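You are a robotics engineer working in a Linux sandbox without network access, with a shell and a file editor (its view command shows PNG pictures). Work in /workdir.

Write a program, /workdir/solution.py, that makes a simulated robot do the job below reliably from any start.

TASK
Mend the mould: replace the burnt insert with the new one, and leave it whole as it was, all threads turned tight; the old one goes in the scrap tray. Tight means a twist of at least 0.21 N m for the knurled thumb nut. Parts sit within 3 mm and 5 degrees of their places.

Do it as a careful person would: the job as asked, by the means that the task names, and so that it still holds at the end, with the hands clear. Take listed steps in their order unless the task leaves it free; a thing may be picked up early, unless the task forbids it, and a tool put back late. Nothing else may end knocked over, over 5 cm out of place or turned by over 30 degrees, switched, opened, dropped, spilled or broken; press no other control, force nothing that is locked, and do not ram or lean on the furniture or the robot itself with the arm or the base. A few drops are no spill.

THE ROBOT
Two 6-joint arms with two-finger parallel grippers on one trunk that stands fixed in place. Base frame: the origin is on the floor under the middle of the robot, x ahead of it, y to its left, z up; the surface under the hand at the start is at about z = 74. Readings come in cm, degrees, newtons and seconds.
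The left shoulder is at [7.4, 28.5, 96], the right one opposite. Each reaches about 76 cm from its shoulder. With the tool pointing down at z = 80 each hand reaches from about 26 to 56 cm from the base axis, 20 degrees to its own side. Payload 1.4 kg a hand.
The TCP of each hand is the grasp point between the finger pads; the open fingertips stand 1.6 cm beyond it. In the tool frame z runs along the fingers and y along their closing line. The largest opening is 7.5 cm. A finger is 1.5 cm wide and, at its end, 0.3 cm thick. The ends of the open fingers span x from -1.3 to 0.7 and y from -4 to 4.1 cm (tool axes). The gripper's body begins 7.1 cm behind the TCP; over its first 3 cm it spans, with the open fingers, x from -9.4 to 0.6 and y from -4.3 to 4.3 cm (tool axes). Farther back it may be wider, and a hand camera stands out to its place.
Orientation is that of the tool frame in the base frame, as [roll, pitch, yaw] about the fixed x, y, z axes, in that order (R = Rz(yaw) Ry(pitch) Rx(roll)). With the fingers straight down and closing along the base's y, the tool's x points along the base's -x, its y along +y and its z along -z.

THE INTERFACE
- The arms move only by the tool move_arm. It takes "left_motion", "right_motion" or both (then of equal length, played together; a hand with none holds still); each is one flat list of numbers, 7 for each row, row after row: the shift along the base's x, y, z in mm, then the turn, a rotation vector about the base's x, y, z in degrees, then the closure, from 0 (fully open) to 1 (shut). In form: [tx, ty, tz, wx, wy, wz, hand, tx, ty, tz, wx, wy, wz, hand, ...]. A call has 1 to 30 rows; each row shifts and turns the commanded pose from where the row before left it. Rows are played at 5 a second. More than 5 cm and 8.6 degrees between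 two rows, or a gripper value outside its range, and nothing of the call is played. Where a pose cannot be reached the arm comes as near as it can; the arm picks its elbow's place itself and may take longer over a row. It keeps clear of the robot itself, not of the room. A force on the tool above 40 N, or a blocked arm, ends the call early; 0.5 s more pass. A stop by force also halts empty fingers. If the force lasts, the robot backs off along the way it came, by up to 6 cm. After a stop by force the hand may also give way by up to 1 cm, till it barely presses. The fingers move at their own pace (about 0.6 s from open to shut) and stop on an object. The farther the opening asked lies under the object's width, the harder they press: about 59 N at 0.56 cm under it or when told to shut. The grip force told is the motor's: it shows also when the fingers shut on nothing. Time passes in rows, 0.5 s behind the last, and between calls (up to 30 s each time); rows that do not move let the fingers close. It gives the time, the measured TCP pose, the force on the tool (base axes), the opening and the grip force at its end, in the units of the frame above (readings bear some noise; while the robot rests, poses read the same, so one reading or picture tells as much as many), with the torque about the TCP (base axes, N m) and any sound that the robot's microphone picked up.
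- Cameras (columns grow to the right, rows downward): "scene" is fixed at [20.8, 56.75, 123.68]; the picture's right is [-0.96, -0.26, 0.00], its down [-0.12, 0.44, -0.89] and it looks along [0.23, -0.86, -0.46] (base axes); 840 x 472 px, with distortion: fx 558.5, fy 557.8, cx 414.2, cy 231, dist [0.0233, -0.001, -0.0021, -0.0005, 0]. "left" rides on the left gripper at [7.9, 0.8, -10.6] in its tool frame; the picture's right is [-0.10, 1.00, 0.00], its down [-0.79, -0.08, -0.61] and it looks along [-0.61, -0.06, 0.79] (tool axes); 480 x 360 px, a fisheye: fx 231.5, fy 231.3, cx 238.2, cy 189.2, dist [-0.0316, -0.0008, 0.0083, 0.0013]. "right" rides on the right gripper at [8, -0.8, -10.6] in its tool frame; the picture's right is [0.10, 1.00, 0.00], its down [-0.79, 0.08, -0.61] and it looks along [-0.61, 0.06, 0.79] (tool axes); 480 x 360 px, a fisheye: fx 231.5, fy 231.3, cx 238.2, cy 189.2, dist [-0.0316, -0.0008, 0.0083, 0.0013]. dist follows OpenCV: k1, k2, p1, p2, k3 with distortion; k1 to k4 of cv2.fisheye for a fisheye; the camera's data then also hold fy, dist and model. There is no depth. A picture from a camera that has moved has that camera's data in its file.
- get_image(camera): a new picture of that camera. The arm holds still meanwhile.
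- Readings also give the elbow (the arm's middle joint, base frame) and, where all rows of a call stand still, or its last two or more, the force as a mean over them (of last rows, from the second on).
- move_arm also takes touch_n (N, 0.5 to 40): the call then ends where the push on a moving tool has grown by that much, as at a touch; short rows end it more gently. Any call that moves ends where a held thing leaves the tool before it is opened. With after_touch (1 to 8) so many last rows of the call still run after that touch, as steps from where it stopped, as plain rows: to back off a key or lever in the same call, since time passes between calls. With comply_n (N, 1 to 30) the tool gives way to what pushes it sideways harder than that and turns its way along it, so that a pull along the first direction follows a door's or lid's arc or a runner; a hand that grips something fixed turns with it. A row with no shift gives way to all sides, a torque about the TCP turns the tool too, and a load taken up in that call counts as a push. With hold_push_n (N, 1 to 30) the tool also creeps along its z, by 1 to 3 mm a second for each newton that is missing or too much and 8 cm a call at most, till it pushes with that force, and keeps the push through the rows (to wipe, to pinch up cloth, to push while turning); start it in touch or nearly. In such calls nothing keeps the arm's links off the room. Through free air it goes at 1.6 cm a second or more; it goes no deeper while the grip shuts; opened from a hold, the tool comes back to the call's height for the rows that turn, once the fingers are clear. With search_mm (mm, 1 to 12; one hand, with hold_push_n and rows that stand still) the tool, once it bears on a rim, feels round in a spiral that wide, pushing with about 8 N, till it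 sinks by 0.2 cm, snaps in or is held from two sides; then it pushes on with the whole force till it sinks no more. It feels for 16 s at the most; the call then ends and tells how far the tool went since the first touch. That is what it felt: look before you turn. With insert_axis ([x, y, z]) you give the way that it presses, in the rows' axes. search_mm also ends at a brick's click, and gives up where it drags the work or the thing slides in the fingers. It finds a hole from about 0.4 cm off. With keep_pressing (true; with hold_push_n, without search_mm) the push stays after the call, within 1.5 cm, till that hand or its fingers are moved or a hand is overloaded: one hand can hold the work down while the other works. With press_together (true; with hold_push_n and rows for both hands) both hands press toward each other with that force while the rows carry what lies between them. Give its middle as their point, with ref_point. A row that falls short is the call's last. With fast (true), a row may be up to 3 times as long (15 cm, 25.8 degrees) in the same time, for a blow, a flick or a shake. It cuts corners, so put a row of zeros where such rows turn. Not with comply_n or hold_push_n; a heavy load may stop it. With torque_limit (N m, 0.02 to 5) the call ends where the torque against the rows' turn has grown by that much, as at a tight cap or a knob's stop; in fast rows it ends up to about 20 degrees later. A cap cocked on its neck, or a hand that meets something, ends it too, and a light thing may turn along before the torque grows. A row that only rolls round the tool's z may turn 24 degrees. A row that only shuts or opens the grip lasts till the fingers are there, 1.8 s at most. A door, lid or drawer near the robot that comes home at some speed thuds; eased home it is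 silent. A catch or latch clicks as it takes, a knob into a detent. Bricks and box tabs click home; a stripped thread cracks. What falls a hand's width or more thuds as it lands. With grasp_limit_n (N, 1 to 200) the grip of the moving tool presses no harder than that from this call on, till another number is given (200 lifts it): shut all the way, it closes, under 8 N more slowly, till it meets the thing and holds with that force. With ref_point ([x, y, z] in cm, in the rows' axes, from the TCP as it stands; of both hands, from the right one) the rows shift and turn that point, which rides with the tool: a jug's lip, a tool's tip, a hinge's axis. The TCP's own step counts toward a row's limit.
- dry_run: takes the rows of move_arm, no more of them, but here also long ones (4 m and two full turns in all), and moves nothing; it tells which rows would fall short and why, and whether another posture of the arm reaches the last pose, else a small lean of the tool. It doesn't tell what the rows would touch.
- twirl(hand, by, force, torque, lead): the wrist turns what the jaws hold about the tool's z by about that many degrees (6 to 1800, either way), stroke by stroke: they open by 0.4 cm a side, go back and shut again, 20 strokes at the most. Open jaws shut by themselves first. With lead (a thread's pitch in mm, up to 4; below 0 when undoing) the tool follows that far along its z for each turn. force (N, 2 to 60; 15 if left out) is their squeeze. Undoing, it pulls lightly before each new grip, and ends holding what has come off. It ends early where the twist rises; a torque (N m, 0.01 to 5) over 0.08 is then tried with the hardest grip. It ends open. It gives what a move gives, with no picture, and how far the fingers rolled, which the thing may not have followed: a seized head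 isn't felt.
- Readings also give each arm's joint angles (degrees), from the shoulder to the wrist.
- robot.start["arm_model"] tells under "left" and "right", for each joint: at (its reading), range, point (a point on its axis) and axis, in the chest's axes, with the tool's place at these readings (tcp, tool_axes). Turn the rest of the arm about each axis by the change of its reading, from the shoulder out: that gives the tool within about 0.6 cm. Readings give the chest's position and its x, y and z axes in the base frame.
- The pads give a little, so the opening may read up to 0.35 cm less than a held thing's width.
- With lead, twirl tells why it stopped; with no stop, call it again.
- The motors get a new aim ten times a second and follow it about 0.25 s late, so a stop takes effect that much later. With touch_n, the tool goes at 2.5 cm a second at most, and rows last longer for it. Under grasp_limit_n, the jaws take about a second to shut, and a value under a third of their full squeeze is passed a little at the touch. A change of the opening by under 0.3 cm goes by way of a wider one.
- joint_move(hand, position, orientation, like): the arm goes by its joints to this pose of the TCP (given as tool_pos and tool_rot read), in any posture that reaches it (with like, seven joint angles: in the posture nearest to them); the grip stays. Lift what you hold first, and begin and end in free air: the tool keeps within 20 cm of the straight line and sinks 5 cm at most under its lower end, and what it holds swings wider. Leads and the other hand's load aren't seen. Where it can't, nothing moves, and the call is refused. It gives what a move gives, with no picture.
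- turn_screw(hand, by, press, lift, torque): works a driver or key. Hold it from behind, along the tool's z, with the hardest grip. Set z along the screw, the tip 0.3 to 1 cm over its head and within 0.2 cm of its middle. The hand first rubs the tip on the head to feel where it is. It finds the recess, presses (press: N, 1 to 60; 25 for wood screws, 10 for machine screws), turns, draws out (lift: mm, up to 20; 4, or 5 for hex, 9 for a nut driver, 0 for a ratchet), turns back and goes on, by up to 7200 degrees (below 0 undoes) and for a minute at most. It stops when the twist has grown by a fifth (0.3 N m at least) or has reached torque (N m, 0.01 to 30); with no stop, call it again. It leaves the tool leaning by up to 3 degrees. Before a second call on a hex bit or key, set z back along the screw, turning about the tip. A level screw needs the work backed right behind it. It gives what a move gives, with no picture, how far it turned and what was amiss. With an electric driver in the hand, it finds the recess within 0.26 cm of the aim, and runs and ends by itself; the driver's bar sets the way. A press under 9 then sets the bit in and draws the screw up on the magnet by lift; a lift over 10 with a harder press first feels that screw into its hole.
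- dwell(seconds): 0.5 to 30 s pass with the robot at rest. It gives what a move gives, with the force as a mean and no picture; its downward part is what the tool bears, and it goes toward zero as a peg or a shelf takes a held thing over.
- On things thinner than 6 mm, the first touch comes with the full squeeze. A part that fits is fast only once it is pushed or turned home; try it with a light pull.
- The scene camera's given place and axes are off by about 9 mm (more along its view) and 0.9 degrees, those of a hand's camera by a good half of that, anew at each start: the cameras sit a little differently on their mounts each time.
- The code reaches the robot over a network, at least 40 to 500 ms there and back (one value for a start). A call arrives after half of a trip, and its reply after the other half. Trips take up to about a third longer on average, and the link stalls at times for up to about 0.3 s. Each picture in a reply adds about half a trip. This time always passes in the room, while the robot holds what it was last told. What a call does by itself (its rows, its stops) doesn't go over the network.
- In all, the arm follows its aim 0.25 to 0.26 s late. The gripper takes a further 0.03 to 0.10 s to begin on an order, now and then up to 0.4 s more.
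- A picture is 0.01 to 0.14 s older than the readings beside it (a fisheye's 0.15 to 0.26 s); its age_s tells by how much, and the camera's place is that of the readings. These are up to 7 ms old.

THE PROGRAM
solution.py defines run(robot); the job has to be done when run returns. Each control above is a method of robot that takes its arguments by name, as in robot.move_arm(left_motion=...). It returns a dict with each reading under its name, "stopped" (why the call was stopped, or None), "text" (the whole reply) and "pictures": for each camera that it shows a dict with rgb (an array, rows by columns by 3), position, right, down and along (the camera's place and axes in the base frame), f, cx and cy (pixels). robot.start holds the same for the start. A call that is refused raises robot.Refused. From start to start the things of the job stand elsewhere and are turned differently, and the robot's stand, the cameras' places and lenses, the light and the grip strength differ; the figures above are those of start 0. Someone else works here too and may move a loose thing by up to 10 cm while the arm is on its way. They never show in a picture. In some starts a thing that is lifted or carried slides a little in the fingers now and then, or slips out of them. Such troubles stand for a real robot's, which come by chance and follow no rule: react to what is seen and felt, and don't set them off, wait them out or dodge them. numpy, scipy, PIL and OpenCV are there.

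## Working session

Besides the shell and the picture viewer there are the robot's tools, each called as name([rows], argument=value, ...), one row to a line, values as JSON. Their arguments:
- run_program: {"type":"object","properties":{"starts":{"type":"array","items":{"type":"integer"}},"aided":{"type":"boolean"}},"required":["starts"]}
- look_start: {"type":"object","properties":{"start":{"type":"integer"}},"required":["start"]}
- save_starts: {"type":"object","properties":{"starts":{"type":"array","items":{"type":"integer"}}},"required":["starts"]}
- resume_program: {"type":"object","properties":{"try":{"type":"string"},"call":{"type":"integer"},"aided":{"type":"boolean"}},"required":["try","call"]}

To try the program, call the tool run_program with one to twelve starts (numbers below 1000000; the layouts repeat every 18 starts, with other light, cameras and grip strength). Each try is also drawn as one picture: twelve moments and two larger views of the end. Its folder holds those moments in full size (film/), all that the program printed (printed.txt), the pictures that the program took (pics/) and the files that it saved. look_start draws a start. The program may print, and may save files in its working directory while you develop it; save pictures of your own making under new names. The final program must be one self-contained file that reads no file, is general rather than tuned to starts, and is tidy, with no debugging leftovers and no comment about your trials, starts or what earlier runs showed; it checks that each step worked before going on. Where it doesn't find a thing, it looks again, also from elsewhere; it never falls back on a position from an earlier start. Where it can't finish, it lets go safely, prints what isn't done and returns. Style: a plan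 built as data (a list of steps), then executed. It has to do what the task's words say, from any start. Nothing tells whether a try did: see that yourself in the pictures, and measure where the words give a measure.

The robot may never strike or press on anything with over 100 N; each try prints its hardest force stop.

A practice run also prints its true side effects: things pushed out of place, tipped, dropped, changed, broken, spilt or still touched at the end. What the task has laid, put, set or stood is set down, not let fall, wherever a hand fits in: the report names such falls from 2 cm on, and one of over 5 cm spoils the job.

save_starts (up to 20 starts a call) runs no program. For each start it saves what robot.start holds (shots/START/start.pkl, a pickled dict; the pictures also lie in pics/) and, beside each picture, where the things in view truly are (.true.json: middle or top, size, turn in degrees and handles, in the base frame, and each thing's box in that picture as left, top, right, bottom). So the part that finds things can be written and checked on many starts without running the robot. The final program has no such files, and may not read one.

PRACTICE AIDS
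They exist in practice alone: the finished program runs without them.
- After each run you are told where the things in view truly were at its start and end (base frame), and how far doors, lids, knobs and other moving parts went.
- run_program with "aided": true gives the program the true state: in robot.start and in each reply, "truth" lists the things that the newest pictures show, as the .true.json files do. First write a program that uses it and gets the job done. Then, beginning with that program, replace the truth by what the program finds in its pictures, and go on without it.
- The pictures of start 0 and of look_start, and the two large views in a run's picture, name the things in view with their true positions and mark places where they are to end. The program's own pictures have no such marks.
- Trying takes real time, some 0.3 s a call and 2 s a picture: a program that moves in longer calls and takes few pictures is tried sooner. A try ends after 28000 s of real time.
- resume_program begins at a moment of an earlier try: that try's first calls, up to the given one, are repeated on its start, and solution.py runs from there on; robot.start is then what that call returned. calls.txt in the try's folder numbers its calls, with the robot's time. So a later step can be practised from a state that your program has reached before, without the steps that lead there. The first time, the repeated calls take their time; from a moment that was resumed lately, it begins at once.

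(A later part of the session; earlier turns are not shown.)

```bash
cd /workdir/dev; cat src/10_geometry.py src/30_shapes.py src/40_arm.py
```

```text
"""Mend the strap mould: change its burnt insert for the spare and close it up again.

The cameras on the hands find the parts by their colours and outlines. The mould, which is fixed,
serves as the reference that corrects the arms' readings. Units are cm, degrees and N m.
"""
import itertools
from collections import namedtuple

import cv2
import numpy as np
from scipy.spatial.transform import Rotation

# ---------------------------------------------------------------- geometry
# A pose is a 4 x 4 matrix, a step is a shift and a rotation vector. Most helpers take stacks.

RAD = np.pi / 180


def rot(vector):
    vector = np.asarray(vector, float)
    return Rotation.from_rotvec(vector.reshape(-1, 3), degrees=True).as_matrix().reshape(vector.shape + (3,))


def rotvec(matrix):
    return Rotation.from_matrix(matrix.reshape(-1, 3, 3)).as_rotvec(degrees=True).reshape(matrix.shape[:-1])


def flipped(matrix):
    return np.swapaxes(matrix, -1, -2)


def pose(place=(0, 0, 0), axes=np.eye(3)):
    place = np.asarray(place, float)
    result = np.zeros(np.broadcast_shapes(place.shape[:-1], axes.shape[:-2]) + (4, 4))
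    result[..., :3, :3], result[..., :3, 3], result[..., 3, 3] = axes, place, 1
    return result


def shift(x=0.0, y=0.0, z=0.0):
    return pose(np.stack(np.broadcast_arrays(x, y, z), -1))


def turn(axis, degrees):
    return pose(axes=rot(np.multiply.outer(degrees, np.eye(3)[axis])))


def spin(degrees):
    return turn(2, degrees)


def inverse(frame):
    axes = flipped(frame[..., :3, :3])
    return pose(-(axes @ frame[..., :3, 3:])[..., 0], axes)


def apply(frame, points):
    moved_points = np.atleast_2d(points) @ flipped(frame[..., :3, :3]) + frame[..., None, :3, 3]
    return moved_points if np.ndim(points) > 1 else moved_points[..., 0, :]


def nudged(frame, step):
    """The frame shifted by step[:3] and turned about its own origin by step[3:], in outer axes."""
    step = np.asarray(step, float)
    return pose(frame[..., :3, 3] + step[..., :3], rot(step[..., 3:]) @ frame[..., :3, :3])


def gap(frame, goal):
    """The step that takes frame to goal."""
    return np.concatenate([goal[..., :3, 3] - frame[..., :3, 3],
                           rotvec(goal[..., :3, :3] @ flipped(frame[..., :3, :3]))], -1)


def heading(frame):
    """The direction of a frame, by its y axis."""
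    return np.degrees(np.arctan2(-frame[..., 0, 1], frame[..., 1, 1]))


def lean(frame):
    return np.degrees(np.arccos(np.clip(frame[..., 2, 2], -1, 1)))


def wrap(degrees):
    return (degrees + 180) % 360 - 180


def norm(vector):
    return np.linalg.norm(vector, axis=-1)


def grid(*axes):
    return np.array(list(itertools.product(*axes)), float)


def span(half, step):
    count = int(round(half / step))
    return np.arange(-count, count + 1) * step


def combined(first, second):
    """Every pose of the first stack times every pose of the second."""
    return (np.reshape(first, (-1, 1, 4, 4)) @ np.reshape(second, (1, -1, 4, 4))).reshape(-1, 4, 4)


def hand_down(yaw=0.0, tilt=0.0):
    """Tool pose with the fingers down, the camera behind them as seen along yaw, and the
    wrist leaning towards the camera by tilt."""
    return spin(yaw) @ turn(1, -np.asarray(tilt, float)) @ np.diag([-1.0, 1.0, -1.0, 1.0])
# ---------------------------------------------------------------- shapes of the parts and the hand
# Each part's origin lies in the middle of its underside, z up. The mould's y runs along its
# bar; an insert's x points from its body to its heel. Heights count from the table.

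TABLE_Z, FULL_OPENING = 74.0, 7.5
SEAT_Z, BLOCK_Z, BAR_Z, NUT_Z, STUD_TIP_Z = 2.0, 4.0, 4.27, 5.07, 6.12
STUD_Y, POCKET_X, POCKET_Y = 12.8, 3.1, 7.5
NUT_RADIUS, NUT_HEIGHT, NUT_COLLAR = 1.42, 2.11, 0.76
PITCH, THREAD_LENGTH = 0.125, 0.76
PINCH = shift(0.15, 0, -0.85)


class Shape:
    """Edges that show in pictures and boxes that fill the body. A part that is handled also has
    its width between the jaws, its weight in N, the tool poses that grip it, and the turns that
    leave it alike."""

    def __init__(self, edges, boxes, width=None, weight=None, grips=None, alike=(0,)):
        self.edges, self.boxes = np.vstack(edges), np.array(boxes, float)
        self.width, self.weight, self.grips, self.alike = width, weight, grips, spin(np.array(alike, float))
        self.pieces = np.array([grid(x, y, box[4:]) for box in self.boxes
                                for x in self.cuts(*box[:2]) for y in self.cuts(*box[2:4])])
        self.points = np.unique(self.pieces.reshape(-1, 3), axis=0)
        self.middle = (self.points.min(0) + self.points.max(0)) / 2
        self.size = np.ptp(self.points, axis=0).max()
        inside = grid(*[(0.15, 0.5, 0.85)] * 3)
        self.filling = np.vstack([piece[0] + inside * (piece[-1] - piece[0]) for piece in self.pieces])

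    @staticmethod
    def cuts(low, high):
        marks = np.linspace(low, high, int(np.ceil((high - low) / 4)) + 1)
        return list(zip(marks, marks[1:]))

    def visible(self, frame, eye, others=()):
        """Edge samples that neither the body nor the other things hide from the eye."""
        edges = self.edges[~behind(self.edges[:, :3], apply(inverse(frame), eye), self.boxes)]
        return edges[~hidden(apply(frame, edges[:, :3]), eye, others)]


def hidden(points, eye, things):
    """Which points of the world the things hide from the eye."""
    result = np.zeros(len(points), bool)
    for thing in things:
        back = inverse(thing.pose)
        result |= behind(apply(back, points), apply(back, eye), thing.shape.boxes)
    return result


def grips_round(centre, yaws, tilts, distance=0.0):
    """Tool poses that pinch a part at some distance from a centre, coming from many directions."""
    return shift(*centre) @ hand_down(*grid(yaws, tilts).T) @ shift(z=-distance) @ PINCH


def insert_shape(marks):
    edges = [rectangle(-2.3, 1.3, -1.61, 1.61, 4.0, 6, 6), line((2.3, -1.6, 2.27), (2.3, 1.6, 2.27), 5),
             rectangle(-2.3, 2.3, -1.6, 1.6, 0.0, 4, 3)]
    for y in (-1.6, 1.6):
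        edges += [line((1.3, y, 2.27), (2.3, y, 2.27), 2, 0.3), line((-2.3, y, 0), (-2.3, y, 4), 4, 0.15),
                  line((1.3, y, 2.27), (1.3, y, 4), 2, 0.3), line((2.3, y, 0), (2.3, y, 2.27), 2, 0.3)]
    if marks:
        edges += [circle((-1.19, 0, 4.0), 0.57, 10), rectangle(-0.21, 0.9, -1.19, 1.19, 4.0, 1, 4)]
    return Shape(edges, [(-2.3, 1.3, -1.6, 1.6, 0, 4.0), (1.2, 2.3, -1.6, 1.6, 0, 2.27)],
                 3.2, 3.9, grips_round((-0.45, 0, 2.0), (0, 180), np.arange(-16, 45, 6), 1.2))


def mould_shape():
    edges = [rectangle(-7.4, 7.4, -15.18, 15.18, 1.95, 14, 28), rectangle(-5.89, 5.89, -11.2, 11.2, BLOCK_Z, 14, 22)]
    boxes = [(-7.4, 7.4, -15.18, 15.18, 0, 1.95), (-5.89, 5.89, -11.2, 11.2, 0, BLOCK_Z), (7.4, 9.6, -9, 9, 0, 1.7)]
    for end in (-1, 1):
        edges.append(line((-2, end * 14.77, BAR_Z), (2, end * 14.77, BAR_Z), 4))
        boxes += [(-2, 2, *sorted((end * 11.2, end * 14.77)), 0, BAR_Z),
                  (-0.4, 0.4, end * STUD_Y - 0.4, end * STUD_Y + 0.4, 0, STUD_TIP_Z)]
        for side in (-1, 1):
            edges += [circle((side * 5.8, end * 13.5, 2.56), 0.22, 6),
                      line((side * 2, end * 11.2, BAR_Z), (side * 2, end * 14.77, BAR_Z), 4)]
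    return Shape(edges, boxes)


def nut_shape():
    edges = [circle((0, 0, NUT_HEIGHT), NUT_RADIUS, 32), circle((0, 0, NUT_HEIGHT), 0.43, 12),
             circle((0, 0, NUT_COLLAR), NUT_RADIUS, 32)]
    head = [(-x, x, -y, y, NUT_COLLAR, NUT_HEIGHT) for x, y in ((1.36, 0.5), (1.03, 1.03), (0.5, 1.36))]
    return Shape(edges, head + [(-0.7, 0.7, -0.7, 0.7, 0, NUT_COLLAR)], 2.8, 0.7,
                 grips_round((0, 0, NUT_HEIGHT - 0.65), [0], (10, 15, 20, 25, 30)), wrap(np.arange(0, 360, 15)))


def tray_shape():
    sides = [moved(spin(angle), line((-6, 6, z), (6, 6, z), 12, 0.14)) for angle in (0, 90, 180, 270) for z in (0.2, 3)]
    return Shape(sides, [(-6, 6, -6, 6, 0, 0.4), (-6, -5.7, -6, 6, 0, 3), (5.7, 6, -6, 6, 0, 3),
                         (-6, 6, -6, -5.7, 0, 3), (-6, 6, 5.7, 6, 0, 3)])


MOULD, NUT, TRAY = mould_shape(), nut_shape(), tray_shape()
INSERT, BURNT = insert_shape(True), insert_shape(False)
BAR = Shape([rectangle(-1.65, 1.65, -14.6, 14.6, 0.8, 5, 30), rectangle(-0.58, 0.58, -8.44, 8.44, 4.0, 4, 16),
             line((-0.58, -8.44, 0.8), (0.58, -8.44, 0.8), 3), line((-0.58, 8.44, 0.8), (0.58, 8.44, 0.8), 3)],
            [(-1.65, 1.65, -14.6, 14.6, 0, 0.8), (-0.58, 0.58, -8.44, 8.44, 0, 4.0)],
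            1.16, 3.9, grips_round((0, 0, 2.95), (90, -90), (-4, 2, 8, 14, 20)), (0, 180))
POCKETS = [shift(side * POCKET_X, row * POCKET_Y, SEAT_Z) @ spin(0 if side < 0 else 180)
           for side in (-1, 1) for row in (-1, 0, 1)]
STAND = Shape([np.zeros((0, 6))], [(-10, 16, -46, 46, 0, 13)])

# Outlines of the right hand's shut fingers in tool axes: the side that the finger opens to,
# the corners, and the samples between them. The left hand is the mirror image.
FINGER_OUTLINES = [
    (-1, [(0.34, -2.52, -6.43), (0.61, -2.36, -5.01), (0.67, -0.72, -1.23), (0.60, -0.26, 1.53),
          (0.58, -0.02, 1.71), (-0.71, 0.06, 1.38), (-4.35, -0.15, -2.93)], [6, 10, 8, 1, 3, 14]),
    (1, [(-4.40, 0.17, -3.11), (-0.68, 0.01, 1.46), (0.59, 0.06, 1.60), (0.63, 0.30, 1.55),
         (0.65, 0.78, -1.17), (0.66, 2.53, -5.39), (0.62, 2.55, -5.90)], [14, 3, 1, 8, 10, 3]),
    (-1, [(0.66, 1.0, -6.36), (0.68, 3.2, -6.37)], [8]),
]
FINGER_PIECES = [
    [(0.65, 0, 1.6), (0.65, 0.3, 1.6), (-0.7, 0, 1.5), (-0.7, 0.3, 1.5),
     (0.65, 0, -1.2), (0.65, 0.78, -1.2), (-2.9, 0, -1.2), (-2.9, 0.4, -1.2)],
    [(0.65, 0, -1.2), (0.65, 0.78, -1.2), (-2.9, 0, -1.2), (0.65, 2.55, -5.2),
     (-7.0, 0, -5.4), (0.65, 0, -7.2), (0.65, 2.55, -7.2), (-7.0, 2.55, -7.2)],
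]


def finger_edges(side, width):
    edges = []
    for way, corners, counts in FINGER_OUTLINES:
        corners = np.array(corners) + (0, way * width / 2, 0)
        for start, end, count in zip(corners, corners[1:], counts):
            edges.append(line(start, end, count, 0.15 if count > 3 else 0.3))
    edges = np.vstack(edges if width > 7 else edges[:-1])
    return edges * (1, -1, 1, -1, 1, -1) if side == "left" else edges


def gripper_pieces(side, width):
    """Convex pieces, as points in tool axes, that cover what the hand's camera sees of the hand."""
    mirror = (1, -1 if side == "left" else 1, 1)
    pieces = [(np.array(piece) + (0, width / 2, 0)) * (1, way, 1) for piece in FINGER_PIECES for way in (-1, 1)]
    pieces.append(grid((0.7, -1), np.linspace(-2.5, 3.7, 5) - width / 2, (-6.35, -8)))
    pieces += [grid((0.7, -4), (y, y + 2.2), (-7.5, -12)) for y in (-4.4, -2.2, 0, 2.2)]
    return [piece * mirror for piece in pieces]


def hand_points(width):
    """Points in tool axes that cover the fingers, the gripper's body and the camera."""
    near = [(0.65, 0.3, 1.6), (0.65, 0.8, -1.2), (0.65, 2.5, -5.3)]
    far = [(0.65, 0.3, 1.6), (-0.7, 0.3, 1.5), (-4.4, 0.5, -3.0), (-9.4, 0.5, -5.6)]
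    finger = np.vstack([np.linspace(a, b, 6) for edge in (near, far) for a, b in zip(edge, edge[1:])])
    finger = np.vstack([finger + (0, width / 2, 0), finger[-18:-6] * (1, 0, 1) + (0, width / 2, 0)])
    body = grid(np.linspace(-9.4, 0.7, 5), np.linspace(-4.4, 4.4, 5), [-7.0])
    wrist = grid((-11, 0), (-4.5, 4.5), (-14, -21, -28))
    camera = grid((7.2, 9, 10.7), (-2.2, 0, 2.2), [-9.8])
    return np.vstack([finger, finger * (1, -1, 1), body, wrist, camera])


def find_camera_mount(side, shots):
    """The camera's pose in tool axes, from pictures (view, jaw opening) of the fingers.
    Each view comes with its eye at the nominal mount."""
    nominal = shots[0][0].eye
    for view, _ in shots:
        view.eye = np.eye(4)
    guess = inverse(nominal)
    steps = grid(*[span(1.2, 0.15)] * 3, [0], [0], [0])
    view, width = shots[0]
    start = best_poses(view, finger_edges(side, width), nudged(guess, steps), 1.5, 1, signed=True)[0][1]
    sights = [(view, lambda _, width=width: finger_edges(side, width)) for view, width in shots]
    fit = fit_edges(sights, start, guess, [0.5] * 3 + [0.35] * 3, signed=True)
    fit.pose = inverse(fit.pose)
    return fit
# ---------------------------------------------------------------- the arms


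class Trouble(Exception):
    """A step did not work out."""


class Link:
    """The robot and its latest readings."""

    def __init__(self, robot):
        self.robot, self.reply = robot, robot.start

    def call(self, control, **arguments):
        try:
            reply = getattr(self.robot, control)(**arguments)
        except self.robot.Refused as refusal:
            raise Trouble(f"{control} was refused: {refusal}") from refusal
        if "left_tool_pos" in reply:
            self.reply = reply
        return reply

    def view(self, camera):
        return View(self.call("get_image", camera=camera)["pictures"][camera])


class Chain:
    """An arm's kinematics as its motors tell them, and the stiffness of its joints in N m a radian."""

    STIFFNESS = np.array([80, 80, 90, 12, 12, 12])

    def __init__(self, start, side):
        model = start["arm_model"][side]
        chest = pose(start["chest position"], np.array(start["chest axes"]).T)
        self.used = [i for i, axis in enumerate(model["axis"]) if norm(axis) > 0.5]
        self.zero = np.array(model["at"])[self.used]
        self.low, self.high = (np.array(model["range"])[self.used] + (2.5, -2.5)).T
        self.low[2] = max(self.low[2], 12)
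        self.points = apply(chest, np.array(model["point"])[self.used])
        self.axes = np.array([chest[:3, :3] @ model["axis"][i] / norm(model["axis"][i]) for i in self.used])
        self.tool = chest @ pose(model["tcp"], Rotation.from_matrix(np.array(model["tool_axes"]).T).as_matrix())

    def forward(self, joints):
        """The tool's pose, and its change per degree of each joint."""
        turns = rot(self.axes * (joints - self.zero)[..., None])
        links = pose(self.points - (turns @ self.points[..., None])[..., 0], turns)
        frames = np.stack(list(itertools.accumulate(np.moveaxis(links, -3, 0), np.matmul)), -3)
        axes = (frames[..., :3, :3] @ self.axes[..., None])[..., 0]
        points = (frames[..., :3, :3] @ self.points[..., None])[..., 0] + frames[..., :3, 3]
        tool = frames[..., -1, :, :] @ self.tool
        return tool, flipped(np.concatenate([np.cross(axes, tool[..., None, :3, 3] - points) * RAD, axes], -1))

    def yielding(self, joints, point):
        """For an upward newton at a point in tool axes: the degrees that each joint gives way,
        and the cm that this point rises."""
        tools, slopes = self.forward(joints)
        lever = np.cross(tools[:, :3, :3] @ point, (0, 0, RAD))
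        rise = slopes[:, 2] + (lever[..., None] * slopes[:, 3:]).sum(1)
        give = rise / (100 * RAD ** 2 * self.STIFFNESS)
        return give, (give * rise).sum(1, keepdims=True)

    def bearing(self, frame):
        """The direction from the shoulder to a frame's origin."""
        return np.degrees(np.arctan2(frame[..., 1, 3] - self.points[0, 1], frame[..., 0, 3] - self.points[0, 0]))

    def roll(self, frame):
        return wrap(heading(frame) - self.bearing(frame))

    def solve(self, goals, seeds=None):
        """Joint angles for a stack of tool poses, and the degrees that each leaves to the nearest
        joint limit or, at half weight, to the stretched elbow (below 0 if out of reach)."""
        if seeds is None:
            seeds = np.tile([0.0, 45, 70, 55, 90, 0], (len(goals), 1))
            seeds[:, [0, 5]] = np.c_[self.bearing(goals), self.roll(goals)] * np.sign(self.axes[[0, 5], 2])
        joints, weight = np.clip(seeds, self.low, self.high), np.array([1, 1, 1, 0.3, 0.3, 0.3])
        open_ones = np.arange(len(goals))
        for _ in range(12):
            tools, slopes = self.forward(joints[open_ones])
            miss = gap(tools, goals[open_ones]) * weight
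            off = norm(miss) > 0.01
            open_ones, miss, slopes = open_ones[off], miss[off], slopes[off] * weight[:, None]
            if not off.any():
                break
            step = np.linalg.solve(flipped(slopes) @ slopes + 1e-4 * np.eye(6), flipped(slopes) @ miss[..., None])
            step = step[..., 0] * np.minimum(1, 25 / np.abs(step).max(1))
            joints[open_ones] = np.clip(joints[open_ones] + step, self.low, self.high)
        slack = np.minimum(np.minimum(joints - self.low, self.high - joints).min(1) + 2.5, (joints[:, 2] - 18) / 2)
        slack[open_ones] = -99
        return joints, slack


class Misreading:
    """How far the tool truly lies from its reading: a Gaussian process over the arm's postures,
    learnt from sightings of the mould."""

    SMOOTH = np.diag([0.15] * 3 + [0.25] * 3) ** 2
    PLAY = np.diag([0.08, 0.14, 0.06, 0.15, 0.15, 0.2]) ** 2

    def __init__(self, chain):
        self.chain, self.seen = chain, []
        self.tilting = np.linalg.inv(chain.forward(np.array([0, 35, 80, 60, 90, 0]))[1])[:, 3:]
        self.postures = self.weights = self.trend = None

    def features(self, joints):
        """The errors that offset joints, a tilted wrist, a bent hand or a misjudged mould would give."""
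        tools, slopes = self.chain.forward(joints)
        in_tool = np.zeros_like(slopes)
        in_tool[:, :3, :3], in_tool[:, 3:, 3:] = 0.1 * tools[:, :3, :3], 0.3 * tools[:, :3, :3]
        fixed = np.broadcast_to(np.diag([0.8] * 3 + [1.5] * 3), slopes.shape)
        swivel = np.c_[np.cross((0, 0, RAD), tools[:, :3, 3] - (45, 0, 0)), np.tile((0, 0, 1), (len(tools), 1))]
        return np.concatenate([slopes * 0.7, slopes @ self.tilting * 2.0, in_tool, fixed, 3 * swivel[..., None]], -1)

    def likeness(self, joints, scale):
        return np.exp(-(norm(joints[:, None] - self.postures) / scale) ** 2)

    def learn(self, joints, error, spread):
        self.seen = [entry for entry in self.seen if norm(entry[0] - joints) > 5][-50:] + [(joints, error, spread)]
        self.postures = np.array([entry[0] for entry in self.seen])
        features = self.features(self.postures).reshape(6 * len(self.seen), -1)
        matrix = features @ features.T + np.kron(self.likeness(self.postures, 40), self.SMOOTH)
        for i, entry in enumerate(self.seen):
            matrix[6 * i:6 * i + 6, 6 * i:6 * i + 6] += entry[2] + self.PLAY
        weights = np.linalg.solve(matrix, np.concatenate([entry[1] for entry in self.seen]))
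        self.weights, self.trend = weights.reshape(-1, 6), features.T @ weights

    def at(self, joints):
        if not self.seen:
            return np.zeros_like(joints)
        play = self.likeness(joints, 25)[:, -1:] * (self.PLAY @ self.weights[-1])
        return self.features(joints) @ self.trend + self.likeness(joints, 40) @ self.weights @ self.SMOOTH + play


class Arm:
    """One arm, moved in true poses. aim is its commanded pose, and lead is how far that must lie
    beyond what the model of its soft joints says. load is the thing in its hand; grasp is that
    thing's pose in tool axes as it was gripped, and hold as it was last seen."""

    def __init__(self, link, side):
        self.link, self.side = link, side
        self.outward = 1 if side == "left" else -1
        self.chain = Chain(link.robot.start, side)
        self.misreading = Misreading(self.chain)
        self.mount = inverse(self.reading) @ View(link.robot.start["pictures"][side]).eye
        self.aim, self.opening = self.reading, min(self.width, FULL_OPENING)
        self.carry(None)

    def carry(self, thing, grip=PINCH):
        """Note what the fingers hold now. They have drawn it to their middle and squared it."""
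        if thing:
            miss = gap(np.eye(4), inverse(thing.pose @ grip) @ self.tool)
            grip = grip @ nudged(np.eye(4), miss * (1, 0, 1, 0, 1, 0))
        self.load, self.lead = thing, np.zeros(6)
        self.hold = self.grasp = inverse(grip)

    def height_over(self, goal):
        return gap(goal, self.tool @ self.hold)[2]

    def read(self, name):
        return np.array(self.link.reply[f"{self.side}_{name}"], float)

    @property
    def reading(self):
        return pose(self.read("tool_pos"), Rotation.from_euler("xyz", self.read("tool_rot"), degrees=True).as_matrix())

    @property
    def joints(self):
        return self.read("joint angles")[self.chain.used]

    @property
    def width(self):
        return float(self.read("width"))

    @property
    def twist(self):
        """The torque that the hand meets as it turns something clockwise, seen from above."""
        return self.read("wrist_torque")[2]

    @property
    def tool(self):
        return nudged(self.reading, self.misreading.at(self.joints[None])[0])

    def slack(self, goals):
        joints = self.chain.solve(goals)[0]
        return self.chain.solve(nudged(goals, -self.misreading.at(joints)), joints)[1]

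    def aims(self, goals, press=0.0):
        """The commands that bring the tool with its load to true poses, or as near as the joints
        allow. With press it also pushes straight down, so that it would sink that far if it could."""
        goals = np.reshape(goals, (-1, 4, 4))
        joints = self.chain.solve(goals)[0]
        for _ in range(2):
            readings = nudged(goals, -self.misreading.at(joints))
            joints = self.chain.solve(readings, joints)[0]
        miss = gap(self.chain.forward(joints)[0], readings)
        if norm(miss[:, :3]).max() > 5 or norm(miss[:, 3:]).max() > 20:
            raise Trouble(f"the way leads out of the {self.side} arm's reach")
        centre, weight = (self.load.shape.middle, self.load.shape.weight) if self.load else (np.zeros(3), 0)
        give, rise = self.chain.yielding(joints, apply(self.hold, centre))
        joints = np.clip(joints + give * (weight - press / rise), self.chain.low - 1, self.chain.high + 1)
        return nudged(self.chain.forward(joints)[0], self.lead)

    def circling(self, aims, radius, rows, per_turn=4):
        """Aims on a rocking spiral that winds in from radius to nothing. It shakes the joints loose
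        from their friction, and works a load into its place."""
        angle, size = np.arange(rows + 1) * 2 * np.pi / per_turn, np.linspace(radius, 0, rows + 1)
        rocking = min(5, 50 / self.load.shape.size) if self.load else 5
        x, y = size * np.cos(angle), size * np.sin(angle)
        return nudged(aims, np.c_[x, y, 0 * x, rocking * y, -rocking * x, rocking * size * np.cos(0.7 * angle)])

    def view(self):
        """A picture from the hand's camera, placed in the world, with the gripper masked out."""
        view, tool = self.link.view(self.side), self.tool
        view.eye = tool @ self.mount
        view.free &= ~view.cover([apply(tool, piece) for piece in gripper_pieces(self.side, self.width)], 1)
        return view

    def calibrate(self):
        """Find the camera's place on the hand from the outline of the fingers."""
        shots = []
        for width in (3.0, FULL_OPENING):
            self.play([width])
            view = self.link.view(self.side)
            view.eye = inverse(self.reading) @ view.eye
            shots.insert(0, (view, self.width))
        fit = find_camera_mount(self.side, shots)
        if fit.share > 0.7:
            self.mount = fit.pose
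        return fit.share > 0.7

    def play(self, aims, pace=3.0, twist=8.0, **options):
        """Command the aims one after the other, in rows of at most pace cm and twist degrees.
        A number among them is a new opening of the jaws. Tells why the arm stopped early, or None."""
        rows, passed = [], [self.aim]
        for aim in aims:
            if np.isscalar(aim):
                self.opening, aim = float(np.clip(aim, 0, FULL_OPENING)), passed[-1]
            way = gap(passed[-1], aim)
            for left in range(int(np.ceil(max(norm(way[:3]) / pace, norm(way[3:]) / twist, 1))), 0, -1):
                step = np.round(gap(passed[-1], aim) / left, 2)  # the robot keeps no more digits
                passed.append(nudged(passed[-1], step))
                rows.append(np.r_[step[:3] * 10, step[3:], 1 - self.opening / FULL_OPENING])
        for first in range(0, len(rows), 30):
            motion = {f"{self.side}_motion": np.concatenate(rows[first:first + 30]).tolist()}
            reply = self.link.call("move_arm", **motion, **options)
            if reply["stopped"] or "out of reach" in reply["text"]:
                self.aim = self.reading
                return reply["stopped"] or "could not reach its goal"
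            self.aim = passed[min(first + 30, len(rows))]
        return None

    def move(self, aims, pace=3.0, twist=8.0, **options):
        """Play aims where nothing should stop the arm or take its load."""
        stopped = self.play(aims, pace, twist, **options)
        if self.load and self.width < self.load.shape.width - 0.5:
            lost = self.load
            lost.pose, lost.fitted = None, False
            self.carry(None)
            raise Trouble(f"the {lost.name} slipped out of the fingers")
        if stopped:
            raise Trouble(f"the {self.side} arm {stopped}")

    def settle(self, goal, within=0.1):
        """Come to a true pose in free air."""
        for _ in range(3):
            self.move(self.circling(self.aims(goal), 0.3, 10), 1.5)
            miss = gap(self.tool, goal)
            self.lead = np.clip(self.lead + 0.5 * miss, -1, 1)
            if norm(miss[:2]) < within and abs(miss[2]) < 2 * within and norm(miss[3:]) < 5 * within:
                break
```

```bash
cd /workdir/dev; cat src/20_vision.py src/50_scene.py
```

```text
# ---------------------------------------------------------------- pictures and edge fitting


def line(start, end, count, margin=0.1):
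    """Edge samples, one row each: a point and the edge's direction."""
    start, end = np.array(start, float), np.array(end, float)
    share = np.linspace(margin, 1 - margin, count)[:, None] if count > 1 else 0.5
    points = np.atleast_2d(start + (end - start) * share)
    return np.c_[points, np.tile((end - start) / norm(end - start), (count, 1))]


def circle(centre, radius, count):
    angle = np.arange(count) * 2 * np.pi / count
    cos, sin, zero = np.cos(angle), np.sin(angle), np.zeros(count)
    return np.c_[np.c_[cos, sin, zero] * radius + centre, -sin, cos, zero]


def rectangle(x0, x1, y0, y1, z, along_x, along_y):
    corners = [(x0, y0, z), (x1, y0, z), (x1, y1, z), (x0, y1, z)]
    counts = (along_x, along_y) * 2
    return np.vstack([line(corners[i], corners[(i + 1) % 4], counts[i]) for i in range(4)])


def moved(frame, edges):
    return np.concatenate([apply(frame, edges[:, :3]), edges[:, 3:6] @ flipped(frame[..., :3, :3])], -1)


def behind(points, eye, boxes):
    """Which points are hidden from the eye by boxes (x0, x1, y0, y1, z0, z1)."""
    boxes = np.array(boxes, float)
    way = eye - points
    way = np.where(np.abs(way) < 1e-9, 1e-9, way)[:, None]
    low = (boxes[None, :, 0::2] + 0.03 - points[:, None]) / way
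    high = (boxes[None, :, 1::2] - 0.03 - points[:, None]) / way
    enter, leave = np.minimum(low, high).max(2), np.maximum(low, high).min(2)
    return ((enter < leave) & (leave > 0) & (enter < 1)).any(1)


def widened(mask, margin):
    """A mask grown by margin pixels, or shrunk if that is below 0."""
    disc = cv2.getStructuringElement(cv2.MORPH_ELLIPSE, (2 * abs(margin) + 1,) * 2)
    return (cv2.dilate if margin > 0 else cv2.erode)(mask.astype(np.uint8), disc) > 0


def colour_masks(rgb):
    """Which pixels show which material, judged against the colour of the table top."""
    red, green, blue = np.moveaxis(np.log(cv2.GaussianBlur(rgb, (0, 0), 0.8) + 4), -1, 0)
    tones = np.array([red - green, blue - green, green])
    tan = (tones[0] > 0.05) & (tones[0] < 0.45) & (tones[1] < -0.1) & (tones[1] > -0.5) & (green > 4.2)
    usual = np.median(tones[:, tan], 1) if tan.sum() > 2000 else np.array([0.17, -0.23, 5.0])
    warm, cold, light = tones - usual[:, None, None]
    masks = {"table": (np.abs(warm) < 0.07) & (np.abs(cold) < 0.08) & (light > -0.8),
             "red": warm > 0.55, "blue": (cold > 0.45) & (warm < -0.25), "brass": (cold < -0.12) & (warm < 0.3)}
    plain = ~np.any(list(masks.values()), 0)
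    return {**masks, "steel": plain & (light > -1.0) & (cold > 0.05), "soot": plain & (light < -0.45)}


class View:
    """One picture with its lens, its place in the world and the pixels that show the room."""

    def __init__(self, picture):
        self.rgb = np.asarray(picture["rgb"]).astype(np.float32)
        u, _, vt = np.linalg.svd(np.c_[picture["right"], picture["down"], picture["along"]])
        self.eye = pose(picture["position"], u @ vt)
        self.focal = np.array([picture["f"], picture.get("fy", picture["f"])], float)
        self.centre = np.array([picture["cx"], picture["cy"]], float)
        self.lens = np.r_[picture.get("dist", []), np.zeros(5)][:5]
        self.fisheye = picture.get("model") == "fisheye"
        height, width = self.rgb.shape[:2]
        self.free = np.zeros((height, width), bool)
        self.free[3:-3, 3:-3] = True
        if self.fisheye:
            rows, columns = np.mgrid[:height, :width]
            radius = np.hypot(columns - self.centre[0], rows - self.centre[1])
            black = (self.rgb.max(2) < 6) & (radius > 0.85 * self.focal[0])
            rim = np.percentile(radius[black], 2) if black.sum() > 2000 else radius.max()
            self.free &= radius < rim - 6
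        self.slopes, self.colours = {}, colour_masks(self.rgb)
        self.sure = self.hold_seen = False

    def project(self, points):
        """Pixels of points given in the camera's axes."""
        x, y, z = np.moveaxis(points, -1, 0)
        k = self.lens
        if self.fisheye:
            radius = np.hypot(x, y) + 1e-9
            angle = np.arctan2(radius, z)
            a2 = np.minimum(angle * angle, 2.0)
            scale = angle * (1 + a2 * (k[0] + a2 * (k[1] + a2 * (k[2] + a2 * k[3])))) / radius
            flat = x * scale, y * scale
        else:
            x, y = x / np.maximum(z, 1e-3), y / np.maximum(z, 1e-3)
            r2 = np.minimum(x * x + y * y, 2.0)
            scale = 1 + r2 * (k[0] + r2 * (k[1] + r2 * k[4]))
            flat = (x * scale + 2 * k[2] * x * y + k[3] * (r2 + 2 * x * x),
                    y * scale + k[2] * (r2 + 2 * y * y) + 2 * k[3] * x * y)
        return np.stack(flat, -1) * self.focal + self.centre

    def pixels(self, points):
        return self.project(apply(inverse(self.eye), points))

    def on_level(self, at, z):
        """The points at height z that pixels show."""
        rays = np.c_[(at - self.centre) / self.focal, np.ones(len(at))]
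        if self.fisheye:
            angle = norm(rays[:, :2]) + 1e-9
            angle_seen = angle.copy()
            for _ in range(5):
                angle = angle_seen / np.polyval([*self.lens[3::-1], 1], np.minimum(angle ** 2, 2.0))
            rays = np.c_[rays[:, :2] * (np.sin(angle) / angle_seen)[:, None], np.cos(angle)]
        rays = rays @ self.eye[:3, :3].T
        return self.eye[:3, 3] + rays * ((z - self.eye[2, 3]) / np.minimum(rays[:, 2], -0.05))[:, None]

    def trace(self, edges):
        """Pixels and unit normals of edge samples given in the world."""
        at = self.pixels(edges[..., :3])
        along = self.pixels(edges[..., :3] + 0.01 * edges[..., 3:6]) - at
        along /= np.linalg.norm(along, axis=-1, keepdims=True) + 1e-12
        return at, np.stack([along[..., 1], -along[..., 0]], -1)

    def lookup(self, image, at):
        limit = np.array(image.shape[1::-1]) - 1
        whole = np.clip(np.round(at), 0, limit).astype(int)
        return image[whole[..., 1], whole[..., 0]]

    def shows(self, at):
        return self.lookup(self.free, at)

    def cover(self, pieces, margin=0):
        """The pixels of convex pieces, each given by world points."""
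        mask = np.zeros(self.free.shape, np.uint8)
        for piece in pieces:
            cv2.fillConvexPoly(mask, cv2.convexHull(np.round(self.pixels(piece)).clip(-2000, 2000).astype(np.int32)), 1)
        return widened(mask, margin)

    def slope(self, blur):
        if blur not in self.slopes:
            soft = cv2.GaussianBlur(np.sqrt(self.rgb + 16) * 20, (0, 0), blur)
            self.slopes[blur] = [cv2.Sobel(soft, -1, *order) * blur / 8 for order in ((1, 0), (0, 1))]
        return self.slopes[blur]

    def support(self, edges, blur, signed=False):
        """How well whole sets of edge samples (sets x samples x 6) lie on edges of the picture."""
        scores = []
        for part in np.array_split(edges, 1 + edges[..., 0].size // 200000):
            at, normal = self.trace(part)
            dx, dy = (self.lookup(image, at) for image in self.slope(blur))
            across = dx * normal[..., :1] + dy * normal[..., 1:]
            if signed:
                value = np.tanh(across.mean(-1) / 25)
            else:
                along = dx * normal[..., 1:] - dy * normal[..., :1]
                excess = np.linalg.norm(across, axis=-1) - np.linalg.norm(along, axis=-1)
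                value = np.tanh(np.maximum(excess, 0) / 20)
            seen = self.shows(at)
            scores.append((value * seen).sum(-1) / (seen.sum(-1) + 0.15 * seen.shape[-1]))
        return np.concatenate(scores)

    def nearest_edges(self, at, normal, reach, signed=False):
        """Distance along each normal to the picture's edge there, and that edge's strength."""
        steps = np.arange(-reach - 1, reach + 1.01, 0.5)
        along = np.c_[-normal[:, 1], normal[:, 0]]
        profile = 0
        for side in (-1, 0, 1):
            spots = (at[:, None] + steps[None, :, None] * normal[:, None] + side * along[:, None])
            profile = profile + cv2.remap(self.rgb, spots.astype(np.float32), None, cv2.INTER_CUBIC) / 3
        change = profile[:, 2:] - profile[:, :-2]
        change = change.mean(2) * 1.7 if signed else np.linalg.norm(change, axis=2)
        inner = change[:, 1:-1]
        peaks = (inner >= change[:, 2:]) & (inner > change[:, :-2]) & (inner > 0)
        merit = np.sqrt(np.abs(inner)) * peaks * np.exp(-(steps[2:-2] / reach) ** 2)
        best, rows = merit.argmax(1) + 1, np.arange(len(at))
        before, peak, after = (change[rows, best + k] for k in (-1, 0, 1))
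        offset = steps[1:-1][best] + 0.25 * (before - after) / np.minimum(before - 2 * peak + after, -1e-6)
        return offset, peak * (merit.max(1) > 0)


class Fit:
    """A pose found in pictures: share is the part of the visible edge samples that agree with it."""

    def __init__(self, frame, share=0.0, count=0, spread=None):
        self.pose, self.share, self.count = frame, share, count
        self.spread = np.eye(6) * 1e4 if spread is None else spread
        self.merit = count * (2 - 1 / share) if share else -np.inf


def fit_edges(sights, start, prior, sigma, reaches=(4, 3, 2, 1.5), signed=False):
    """Pose of a body that lays its edges on those of the pictures.

    sights lists (view, function of the body's pose that gives the visible edge samples in
    body axes); prior and sigma say where the pose is expected and how surely.
    """
    frame, stiff = start, np.diag(1 / np.array(sigma, float) ** 2)
    for reach in reaches:
        matches, visible = [], 0
        for view, edges_of in sights:
            edges = edges_of(frame)
            at, normal = view.trace(moved(frame, edges))
            seen = view.shows(at)
            if seen.any():
                offset, strength = view.nearest_edges(at[seen], normal[seen], reach, signed)
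                found = strength > 6
                goal = at[seen] + offset[:, None] * normal[seen]
                matches.append((view, edges[seen][found, :3], goal[found], normal[seen][found]))
                visible += seen.sum()
        if sum(len(match[1]) for match in matches) < 8:
            return Fit(start)

        def misses(trial):
            return np.concatenate([((view.pixels(apply(trial, points)) - goal) * normal).sum(1)
                                   for view, points, goal, normal in matches])

        for _ in range(3):
            miss = misses(frame)
            slopes = np.array([(misses(trial) - miss) / 1e-3 for trial in nudged(frame, np.eye(6) * 1e-3)]).T
            weight = 1 / (1 + (miss / (0.3 * reach)) ** 2) / 0.6 ** 2
            information = slopes.T @ (slopes * weight[:, None]) + stiff
            pull = stiff @ gap(frame, prior) - slopes.T @ (miss * weight)
            frame = nudged(frame, np.linalg.solve(information, pull))
    count = int((np.abs(misses(frame)) < 0.8).sum())
    return Fit(frame, count / visible, count, np.linalg.inv(information))


def best_poses(view, edges, poses, blur, keep, signed=False):
    """The few poses under which the edge samples get most support, unlike one another,
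    each with that support."""
    placed = moved(poses, edges)
    support, chosen = view.support(placed, blur, signed), []
    for index in np.argsort(-support)[:60 * keep]:
        at = view.pixels(placed[index, :, :3])
        if all(norm(at - other).mean() > 2.5 * blur for other, _ in chosen):
            chosen.append((at, index))
        if len(chosen) == keep:
            break
    return [(support[index], poses[index]) for _, index in chosen]
# ---------------------------------------------------------------- what is known of the bench


class Thing:
    """A part. Its pose is None while unknown; home is its place in the mould's axes, and fitted
    tells that it sits in the mould. bias is how far off the camera sees it when it is held there."""

    def __init__(self, name, shape, colour, home=None):
        self.name, self.shape, self.colour, self.home = name, shape, colour, home
        self.pose, self.fitted, self.bias = None, False, np.zeros(3)

    def pieces(self):
        return apply(self.pose, self.shape.pieces)


class Heights:
    """A height map of the bench, for keeping the hand and its load clear of things."""

    CELL, CORNER, SIZE = 0.25, np.array([5.0, -80.0]), (360, 580)
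    FLOOR = np.dstack([*(np.indices(SIZE) * CELL + CORNER[:, None, None]), np.full(SIZE, TABLE_Z)])

    def __init__(self, things, unseen, margin, least=0.0):
        """Where no table was seen, something may stand that is the taller the wider it is."""
        depth = cv2.distanceTransform(unseen.astype(np.uint8), cv2.DIST_L2, 3) * self.CELL
        tops = TABLE_Z + np.maximum(np.minimum(3.5 + 1.8 * depth, 27) * unseen, least).astype(np.float32)
        pieces = [piece for thing in things for piece in thing.pieces()]
        drawn = np.zeros(self.SIZE, np.float32)
        for piece in sorted(pieces, key=lambda piece: piece[:, 2].max()):
            cv2.fillConvexPoly(drawn, self.outline(piece), float(piece[:, 2].max()))
        disc = cv2.getStructuringElement(cv2.MORPH_ELLIPSE, (2 * round(margin / self.CELL) + 1,) * 2)
        self.tops = cv2.dilate(np.maximum(tops, drawn), disc)

    @classmethod
    def cells(cls, points):
        cells = np.clip(np.round((points[..., :2] - cls.CORNER) / cls.CELL), 0, np.array(cls.SIZE) - 1).astype(int)
        return cells[..., 0], cells[..., 1]

    @classmethod
    def outline(cls, points):
        return cv2.convexHull(np.stack(cls.cells(points)[::-1], -1).astype(np.int32))

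    def headroom(self, points):
        return (points[..., 2] - self.tops[self.cells(points)]).min(-1)

    def elbowroom(self, points):
        """The least level distance from points to anything that stands on the table."""
        bare = (self.tops < TABLE_Z + 0.2).astype(np.uint8)
        return cv2.distanceTransform(bare, cv2.DIST_L2, 3)[self.cells(points)].min(-1) * self.CELL


class Scene:
    """The things of the job, and the part of the table that was seen to be bare."""

    def __init__(self):
        self.mould, self.stand = Thing("mould", MOULD, "steel"), Thing("robot's stand", STAND, None)
        self.stand.pose = shift(z=TABLE_Z)
        self.bar = Thing("clamp bar", BAR, "blue", shift(z=BAR_Z))
        self.nuts = [Thing(f"{name} nut", NUT, "brass", shift(0, end * STUD_Y, NUT_Z))
                     for name, end in (("right", -1), ("left", 1))]
        self.inserts = [Thing("insert", INSERT, "steel", pocket) for pocket in POCKETS]
        self.burnt, self.spare = Thing("burnt insert", BURNT, "soot"), Thing("new insert", INSERT, "steel")
        self.tray = Thing("scrap tray", TRAY, "red")
        self.bare = np.zeros(Heights.SIZE, bool)

    def things(self, but=()):
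        everything = [self.mould, self.bar, *self.nuts, *self.inserts, self.burnt, self.spare, self.tray]
        return [thing for thing in everything if thing.pose is not None and thing not in but]

    def named(self, name):
        return next(thing for thing in (self.bar, *self.nuts, self.burnt, self.spare, self.tray) if thing.name == name)

    def put_home(self, thing, rise=0.0):
        thing.pose, thing.fitted = self.mould.pose @ thing.home @ shift(z=rise), True

    def heights(self, but, margin, least=0.0):
        return Heights([self.stand, *self.things(but)], ~self.bare, margin, least)

    def set_mould(self, frame):
        self.mould.pose = frame
        for thing in (self.bar, *self.nuts, *self.inserts):
            self.put_home(thing)

    def mould_edges(self, view):
        """The visible edges of the mould and all that is fitted to it, in the mould's axes."""
        parts = [thing for thing in self.things() if thing.fitted or thing is self.mould]
        return np.vstack([moved(inverse(self.mould.pose) @ part.pose,
                                part.shape.visible(part.pose, view.eye[:3, 3], self.things([part]))) for part in parts])

    def find_mould(self, view):
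        """The mould as this view shows it, found by its blue bar, or None."""
        best = Fit(None)
        for points in self.blobs(view, view.colours["blue"], TABLE_Z + BAR_Z + 1.5, 15, 400):
            direction = np.linalg.eigh(np.cov(points[:, :2].T))[1][:, 1]
            yaw = (np.degrees(np.arctan2(direction[1], direction[0]))) % 180 - 90
            self.set_mould(shift(*points[:, :2].mean(0), TABLE_Z) @ spin(yaw))
            edges, (x, y, z, yaw) = self.mould_edges(view), grid(span(2, 0.5), span(9, 0.5), span(2, 1), span(4, 2)).T
            for _, start in best_poses(view, edges[::3], self.mould.pose @ shift(x, y, z) @ spin(yaw), 2.0, 6):
                fit = fit_edges([(view, lambda _: edges)], start, start, [3] * 3 + [5] * 3, (7, 5, 4, 3, 2, 1.5))
                best = max(best, fit, key=lambda fit: fit.merit)
        for thing in self.things():
            thing.pose = None
        return best if best.share > 0.7 and best.count > 120 else None

    def sight_mould(self, view):
        """The known mould as this view shows it, or None."""
        edges, frame, best = self.mould_edges(view), self.mould.pose, Fit(None)
        for swing, step in ((1.5, 0.5), (7.5, 0.75)):
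            steps = grid([0], [0], span(swing / 6, 1), span(swing, step), span(swing, step), span(swing * 0.7, 2))
            poses = view.eye @ nudged(np.eye(4), steps) @ inverse(view.eye) @ frame
            for _, start in best_poses(view, edges[::2], poses, 1.5, 2 if swing < 2 else 4):
                fit = fit_edges([(view, lambda _: edges)], start, frame, [2] * 3 + [4] * 3)
                best = max(best, fit, key=lambda fit: fit.merit)
            if best.share > 0.72:
                break
        return best if best.share > 0.62 and best.count > 70 else None

    def spot_burnt(self, view):
        """Tell the burnt insert from the sound ones by its dark top. False if that is not clear."""
        tops = [view.pixels(apply(insert.pose, grid(span(1.3, 0.26) - 0.5, span(1.3, 0.26), [4])))
                for insert in self.inserts]
        light = np.array([np.median(view.lookup(view.rgb, at)[view.shows(at)].mean(1))
                          if view.shows(at).mean() > 0.5 else np.nan for at in tops])
        if np.isfinite(light).sum() < 3 or np.nanmin(light) > 0.5 * np.sort(light)[1]:
            return False
        self.burnt.home = self.spare.home = self.inserts.pop(np.nanargmin(light)).home
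        self.put_home(self.burnt)
        return True

    def covered(self, view, but=(), margin=2):
        return view.cover([piece for thing in self.things(but) for piece in thing.pieces()], margin)

    def map_table(self, view, held):
        """Note where this view shows that nothing unknown stands."""
        known = (view.colours["table"] | self.covered(view, [held], 4)) & view.free
        if held:
            known &= ~view.cover(held.pieces(), 3)
        steep = norm(Heights.FLOOR[..., :2] - view.eye[:2, 3]) < 1.5 * (view.eye[2, 3] - TABLE_Z)
        self.bare |= widened(view.lookup(known, view.pixels(Heights.FLOOR)) & steep, -2)

    def vacant(self, view, thing, frame):
        """Whether the table looks bare where the thing would stand at frame. Notes it if not."""
        ground = apply(frame, thing.shape.points)
        patch = cv2.fillConvexPoly(np.zeros(Heights.SIZE, np.uint8), Heights.outline(ground), 1)
        at = view.pixels(Heights.FLOOR[widened(patch, 2)])
        seen = view.shows(at) & ~view.lookup(self.covered(view, margin=5), at)
        if (seen & ~view.lookup(view.colours["table"], at)).sum() * Heights.CELL ** 2 < 1.5:
            return True
        self.bare &= ~widened(patch, 4)
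        return False

    @staticmethod
    def blobs(view, mask, z, least, most):
        """Patches of a mask, as points at height z, that cover least to most cm2 of the bench."""
        count, labels = cv2.connectedComponents((widened(widened(mask, -1), 2) & view.free).astype(np.uint8))
        found = []
        for label in np.flatnonzero(np.bincount(labels.ravel())[1:] > 25) + 1:
            points = view.on_level(np.argwhere(labels == label)[:, ::-1], z)
            area = cv2.contourArea(cv2.convexHull(points[:, :2].astype(np.float32)))
            x, y = points[:, :2].mean(0)
            if least < area < most and 17 < x < 75 and abs(y) < 70:
                found.append(points)
        return found

    def colour_share(self, view, thing, frame):
        """The share of the thing's colour in its outline at frame, or None if that is mostly hidden."""
        points = apply(frame, thing.shape.filling)
        at = view.pixels(points)
        shown = view.shows(at) & ~hidden(points, view.eye[:3, 3], self.things([thing]))
        return view.lookup(view.colours[thing.colour], at[shown]).mean() if shown.mean() > 0.2 else None

    def best_fit(self, view, thing, starts, sigma):
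        """The best fit of a thing's edges from several starts that also has the thing's colour."""
        others, best = self.things([thing]), Fit(None)
        for start in starts:
            edges = thing.shape.visible(start, view.eye[:3, 3], others)
            fit = fit_edges([(view, lambda _: edges)], start, start, sigma)
            if fit.merit > best.merit and (self.colour_share(view, thing, fit.pose) or 0) > 0.55:
                best = fit
        return best

    def likely_poses(self, view, thing, frames, reach, keep):
        """The best supported poses within a level reach of any of the frames."""
        slides, found = shift(*grid(*[span(reach, reach / 6)] * 2).T), []
        for frame in frames:
            edges = thing.shape.visible(frame, view.eye[:3, 3])
            found += best_poses(view, edges, slides @ frame, 1.5, 1)
        return [frame for _, frame in sorted(found, key=lambda entry: -entry[0])[:keep]]

    def ground(self, thing):
        """The height of what a loose thing stands on."""
        if thing is not self.tray and self.tray.pose is not None:
            return TABLE_Z + 0.4 * (np.abs(apply(inverse(self.tray.pose), thing.pose[:3, 3])[:2]).max() < 6)
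        return TABLE_Z

    def locate(self, view, thing):
        """Find a loose thing in a view, at its last place or elsewhere on the table. True if seen."""
        best, shape = Fit(None), thing.shape
        sigma = (1, 1, 0.08, 0.3, 0.3, 8) if view.sure else (1, 1, 0.3, 0.8, 0.8, 8)
        if thing.pose is not None:
            yaws = heading(thing.pose) + (np.zeros(1) if shape is NUT else span(8, 4))
            frames = shift(*thing.pose[:2, 3], self.ground(thing)) @ spin(yaws)
            best = self.best_fit(view, thing, self.likely_poses(view, thing, frames, 1.2, 2), sigma)
        if best.share < 0.8:
            size = np.prod(np.ptp(shape.points, axis=0)[:2])
            mask = view.colours[thing.colour] & ~self.covered(view, [thing])
            yaws = [0] if shape is NUT else np.arange(0, {TRAY: 90, BAR: 180}.get(shape, 360), 4 if size > 50 else 10)
            for points in self.blobs(view, mask, TABLE_Z + shape.middle[2], 0.4 * size, 5 * size):
                frames = shift(*points[:, :2].mean(0), TABLE_Z) @ spin(np.array(yaws))
                starts = self.likely_poses(view, thing, frames, np.sqrt(size) / 5 + 0.6, 5)
                best = max(best, self.best_fit(view, thing, starts, sigma), key=lambda fit: fit.merit)
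        if best.share < 0.55 or best.count < 16:
            return False
        thing.pose = best.pose
        return True

    def locate_in_mould(self, view, thing):
        """Find a thing in or on its place in the mould. True if seen."""
        taken = any(other.fitted and other.home is thing.home for other in self.things([thing]))
        step = self.measure_rise(view, thing) if view.sure and thing.home is not None and not taken else None
        if step is not None:
            thing.pose, thing.fitted = nudged(self.mould.pose @ thing.home, step), True
        return step is not None

    def at_home(self, thing):
        miss = gap(self.mould.pose @ thing.home, thing.pose)
        return thing.fitted and miss[2] < 0.2 + 0.01 * thing.shape.size and norm(miss[3:]) < 3

    def keep_track(self, view, held):
        """Look for the loose things that are missing or no longer where they were."""
        for thing in (self.tray, self.spare, self.bar, self.burnt, *self.nuts):
            if thing is not held and not thing.fitted and (thing is not self.burnt or thing.home is not None):
                if thing.pose is not None:
                    share = self.colour_share(view, thing, thing.pose)
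                    if share is None or share > 0.25:
                        continue
                    thing.pose = None
                if not self.locate(view, thing):
                    self.locate_in_mould(view, thing)

    def measure_hold(self, view, arm):
        """See how the load lies between the fingers, where it can only slide and swing. True if seen."""
        thing, eye = arm.load, view.eye
        view.eye = arm.mount
        x, z, swing = grid(span(0.9, 0.15), span(0.9, 0.15), span(15, 3)).T
        edges = thing.shape.visible(arm.hold, arm.mount[:3, 3])
        sights = [(view, lambda frame: thing.shape.visible(frame, arm.mount[:3, 3]))]
        found = best_poses(view, edges, shift(x, 0, z) @ turn(1, swing) @ arm.hold, 1.2, 2)
        best = max((fit_edges(sights, start, arm.hold, (0.5, 0.15, 0.5, 1.0, 6, 1.0), (3, 2, 1.5))
                    for start in [arm.hold] + [frame for _, frame in found]), key=lambda fit: fit.merit)
        firm = fit_edges(sights, best.pose, arm.grasp, (0.06, 0.15, 0.06, 1.0, 0.3, 1.0), (2, 1.5))
        view.eye = eye
        if best.share < 0.55:
            return False
        slide = norm(apply(firm.pose, thing.shape.middle) - apply(arm.grasp, thing.shape.middle))
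        if slide < 0.3 and firm.share > 0.55 and abs(gap(arm.grasp, best.pose)[4]) < 14 / thing.shape.size:
            arm.hold = firm.pose
        else:
            arm.hold = arm.grasp = best.pose
        return True

    def measure_rise(self, view, thing):
        """The step from a part's home in the mould to where the view shows it, or None."""
        home = self.mould.pose @ thing.home
        edges = thing.shape.visible(home, view.eye[:3, 3], self.things([thing]))
        starts = [frame for _, frame in best_poses(view, edges, shift(z=np.arange(-0.2, 2.2, 0.05)) @ home, 1.2, 3)]
        fit = self.best_fit(view, thing, [home] + starts, (0.06, 0.06, 0.5, 1.5, 1.5, 1.5))
        return gap(home, fit.pose) if fit.share > 0.55 else None
```

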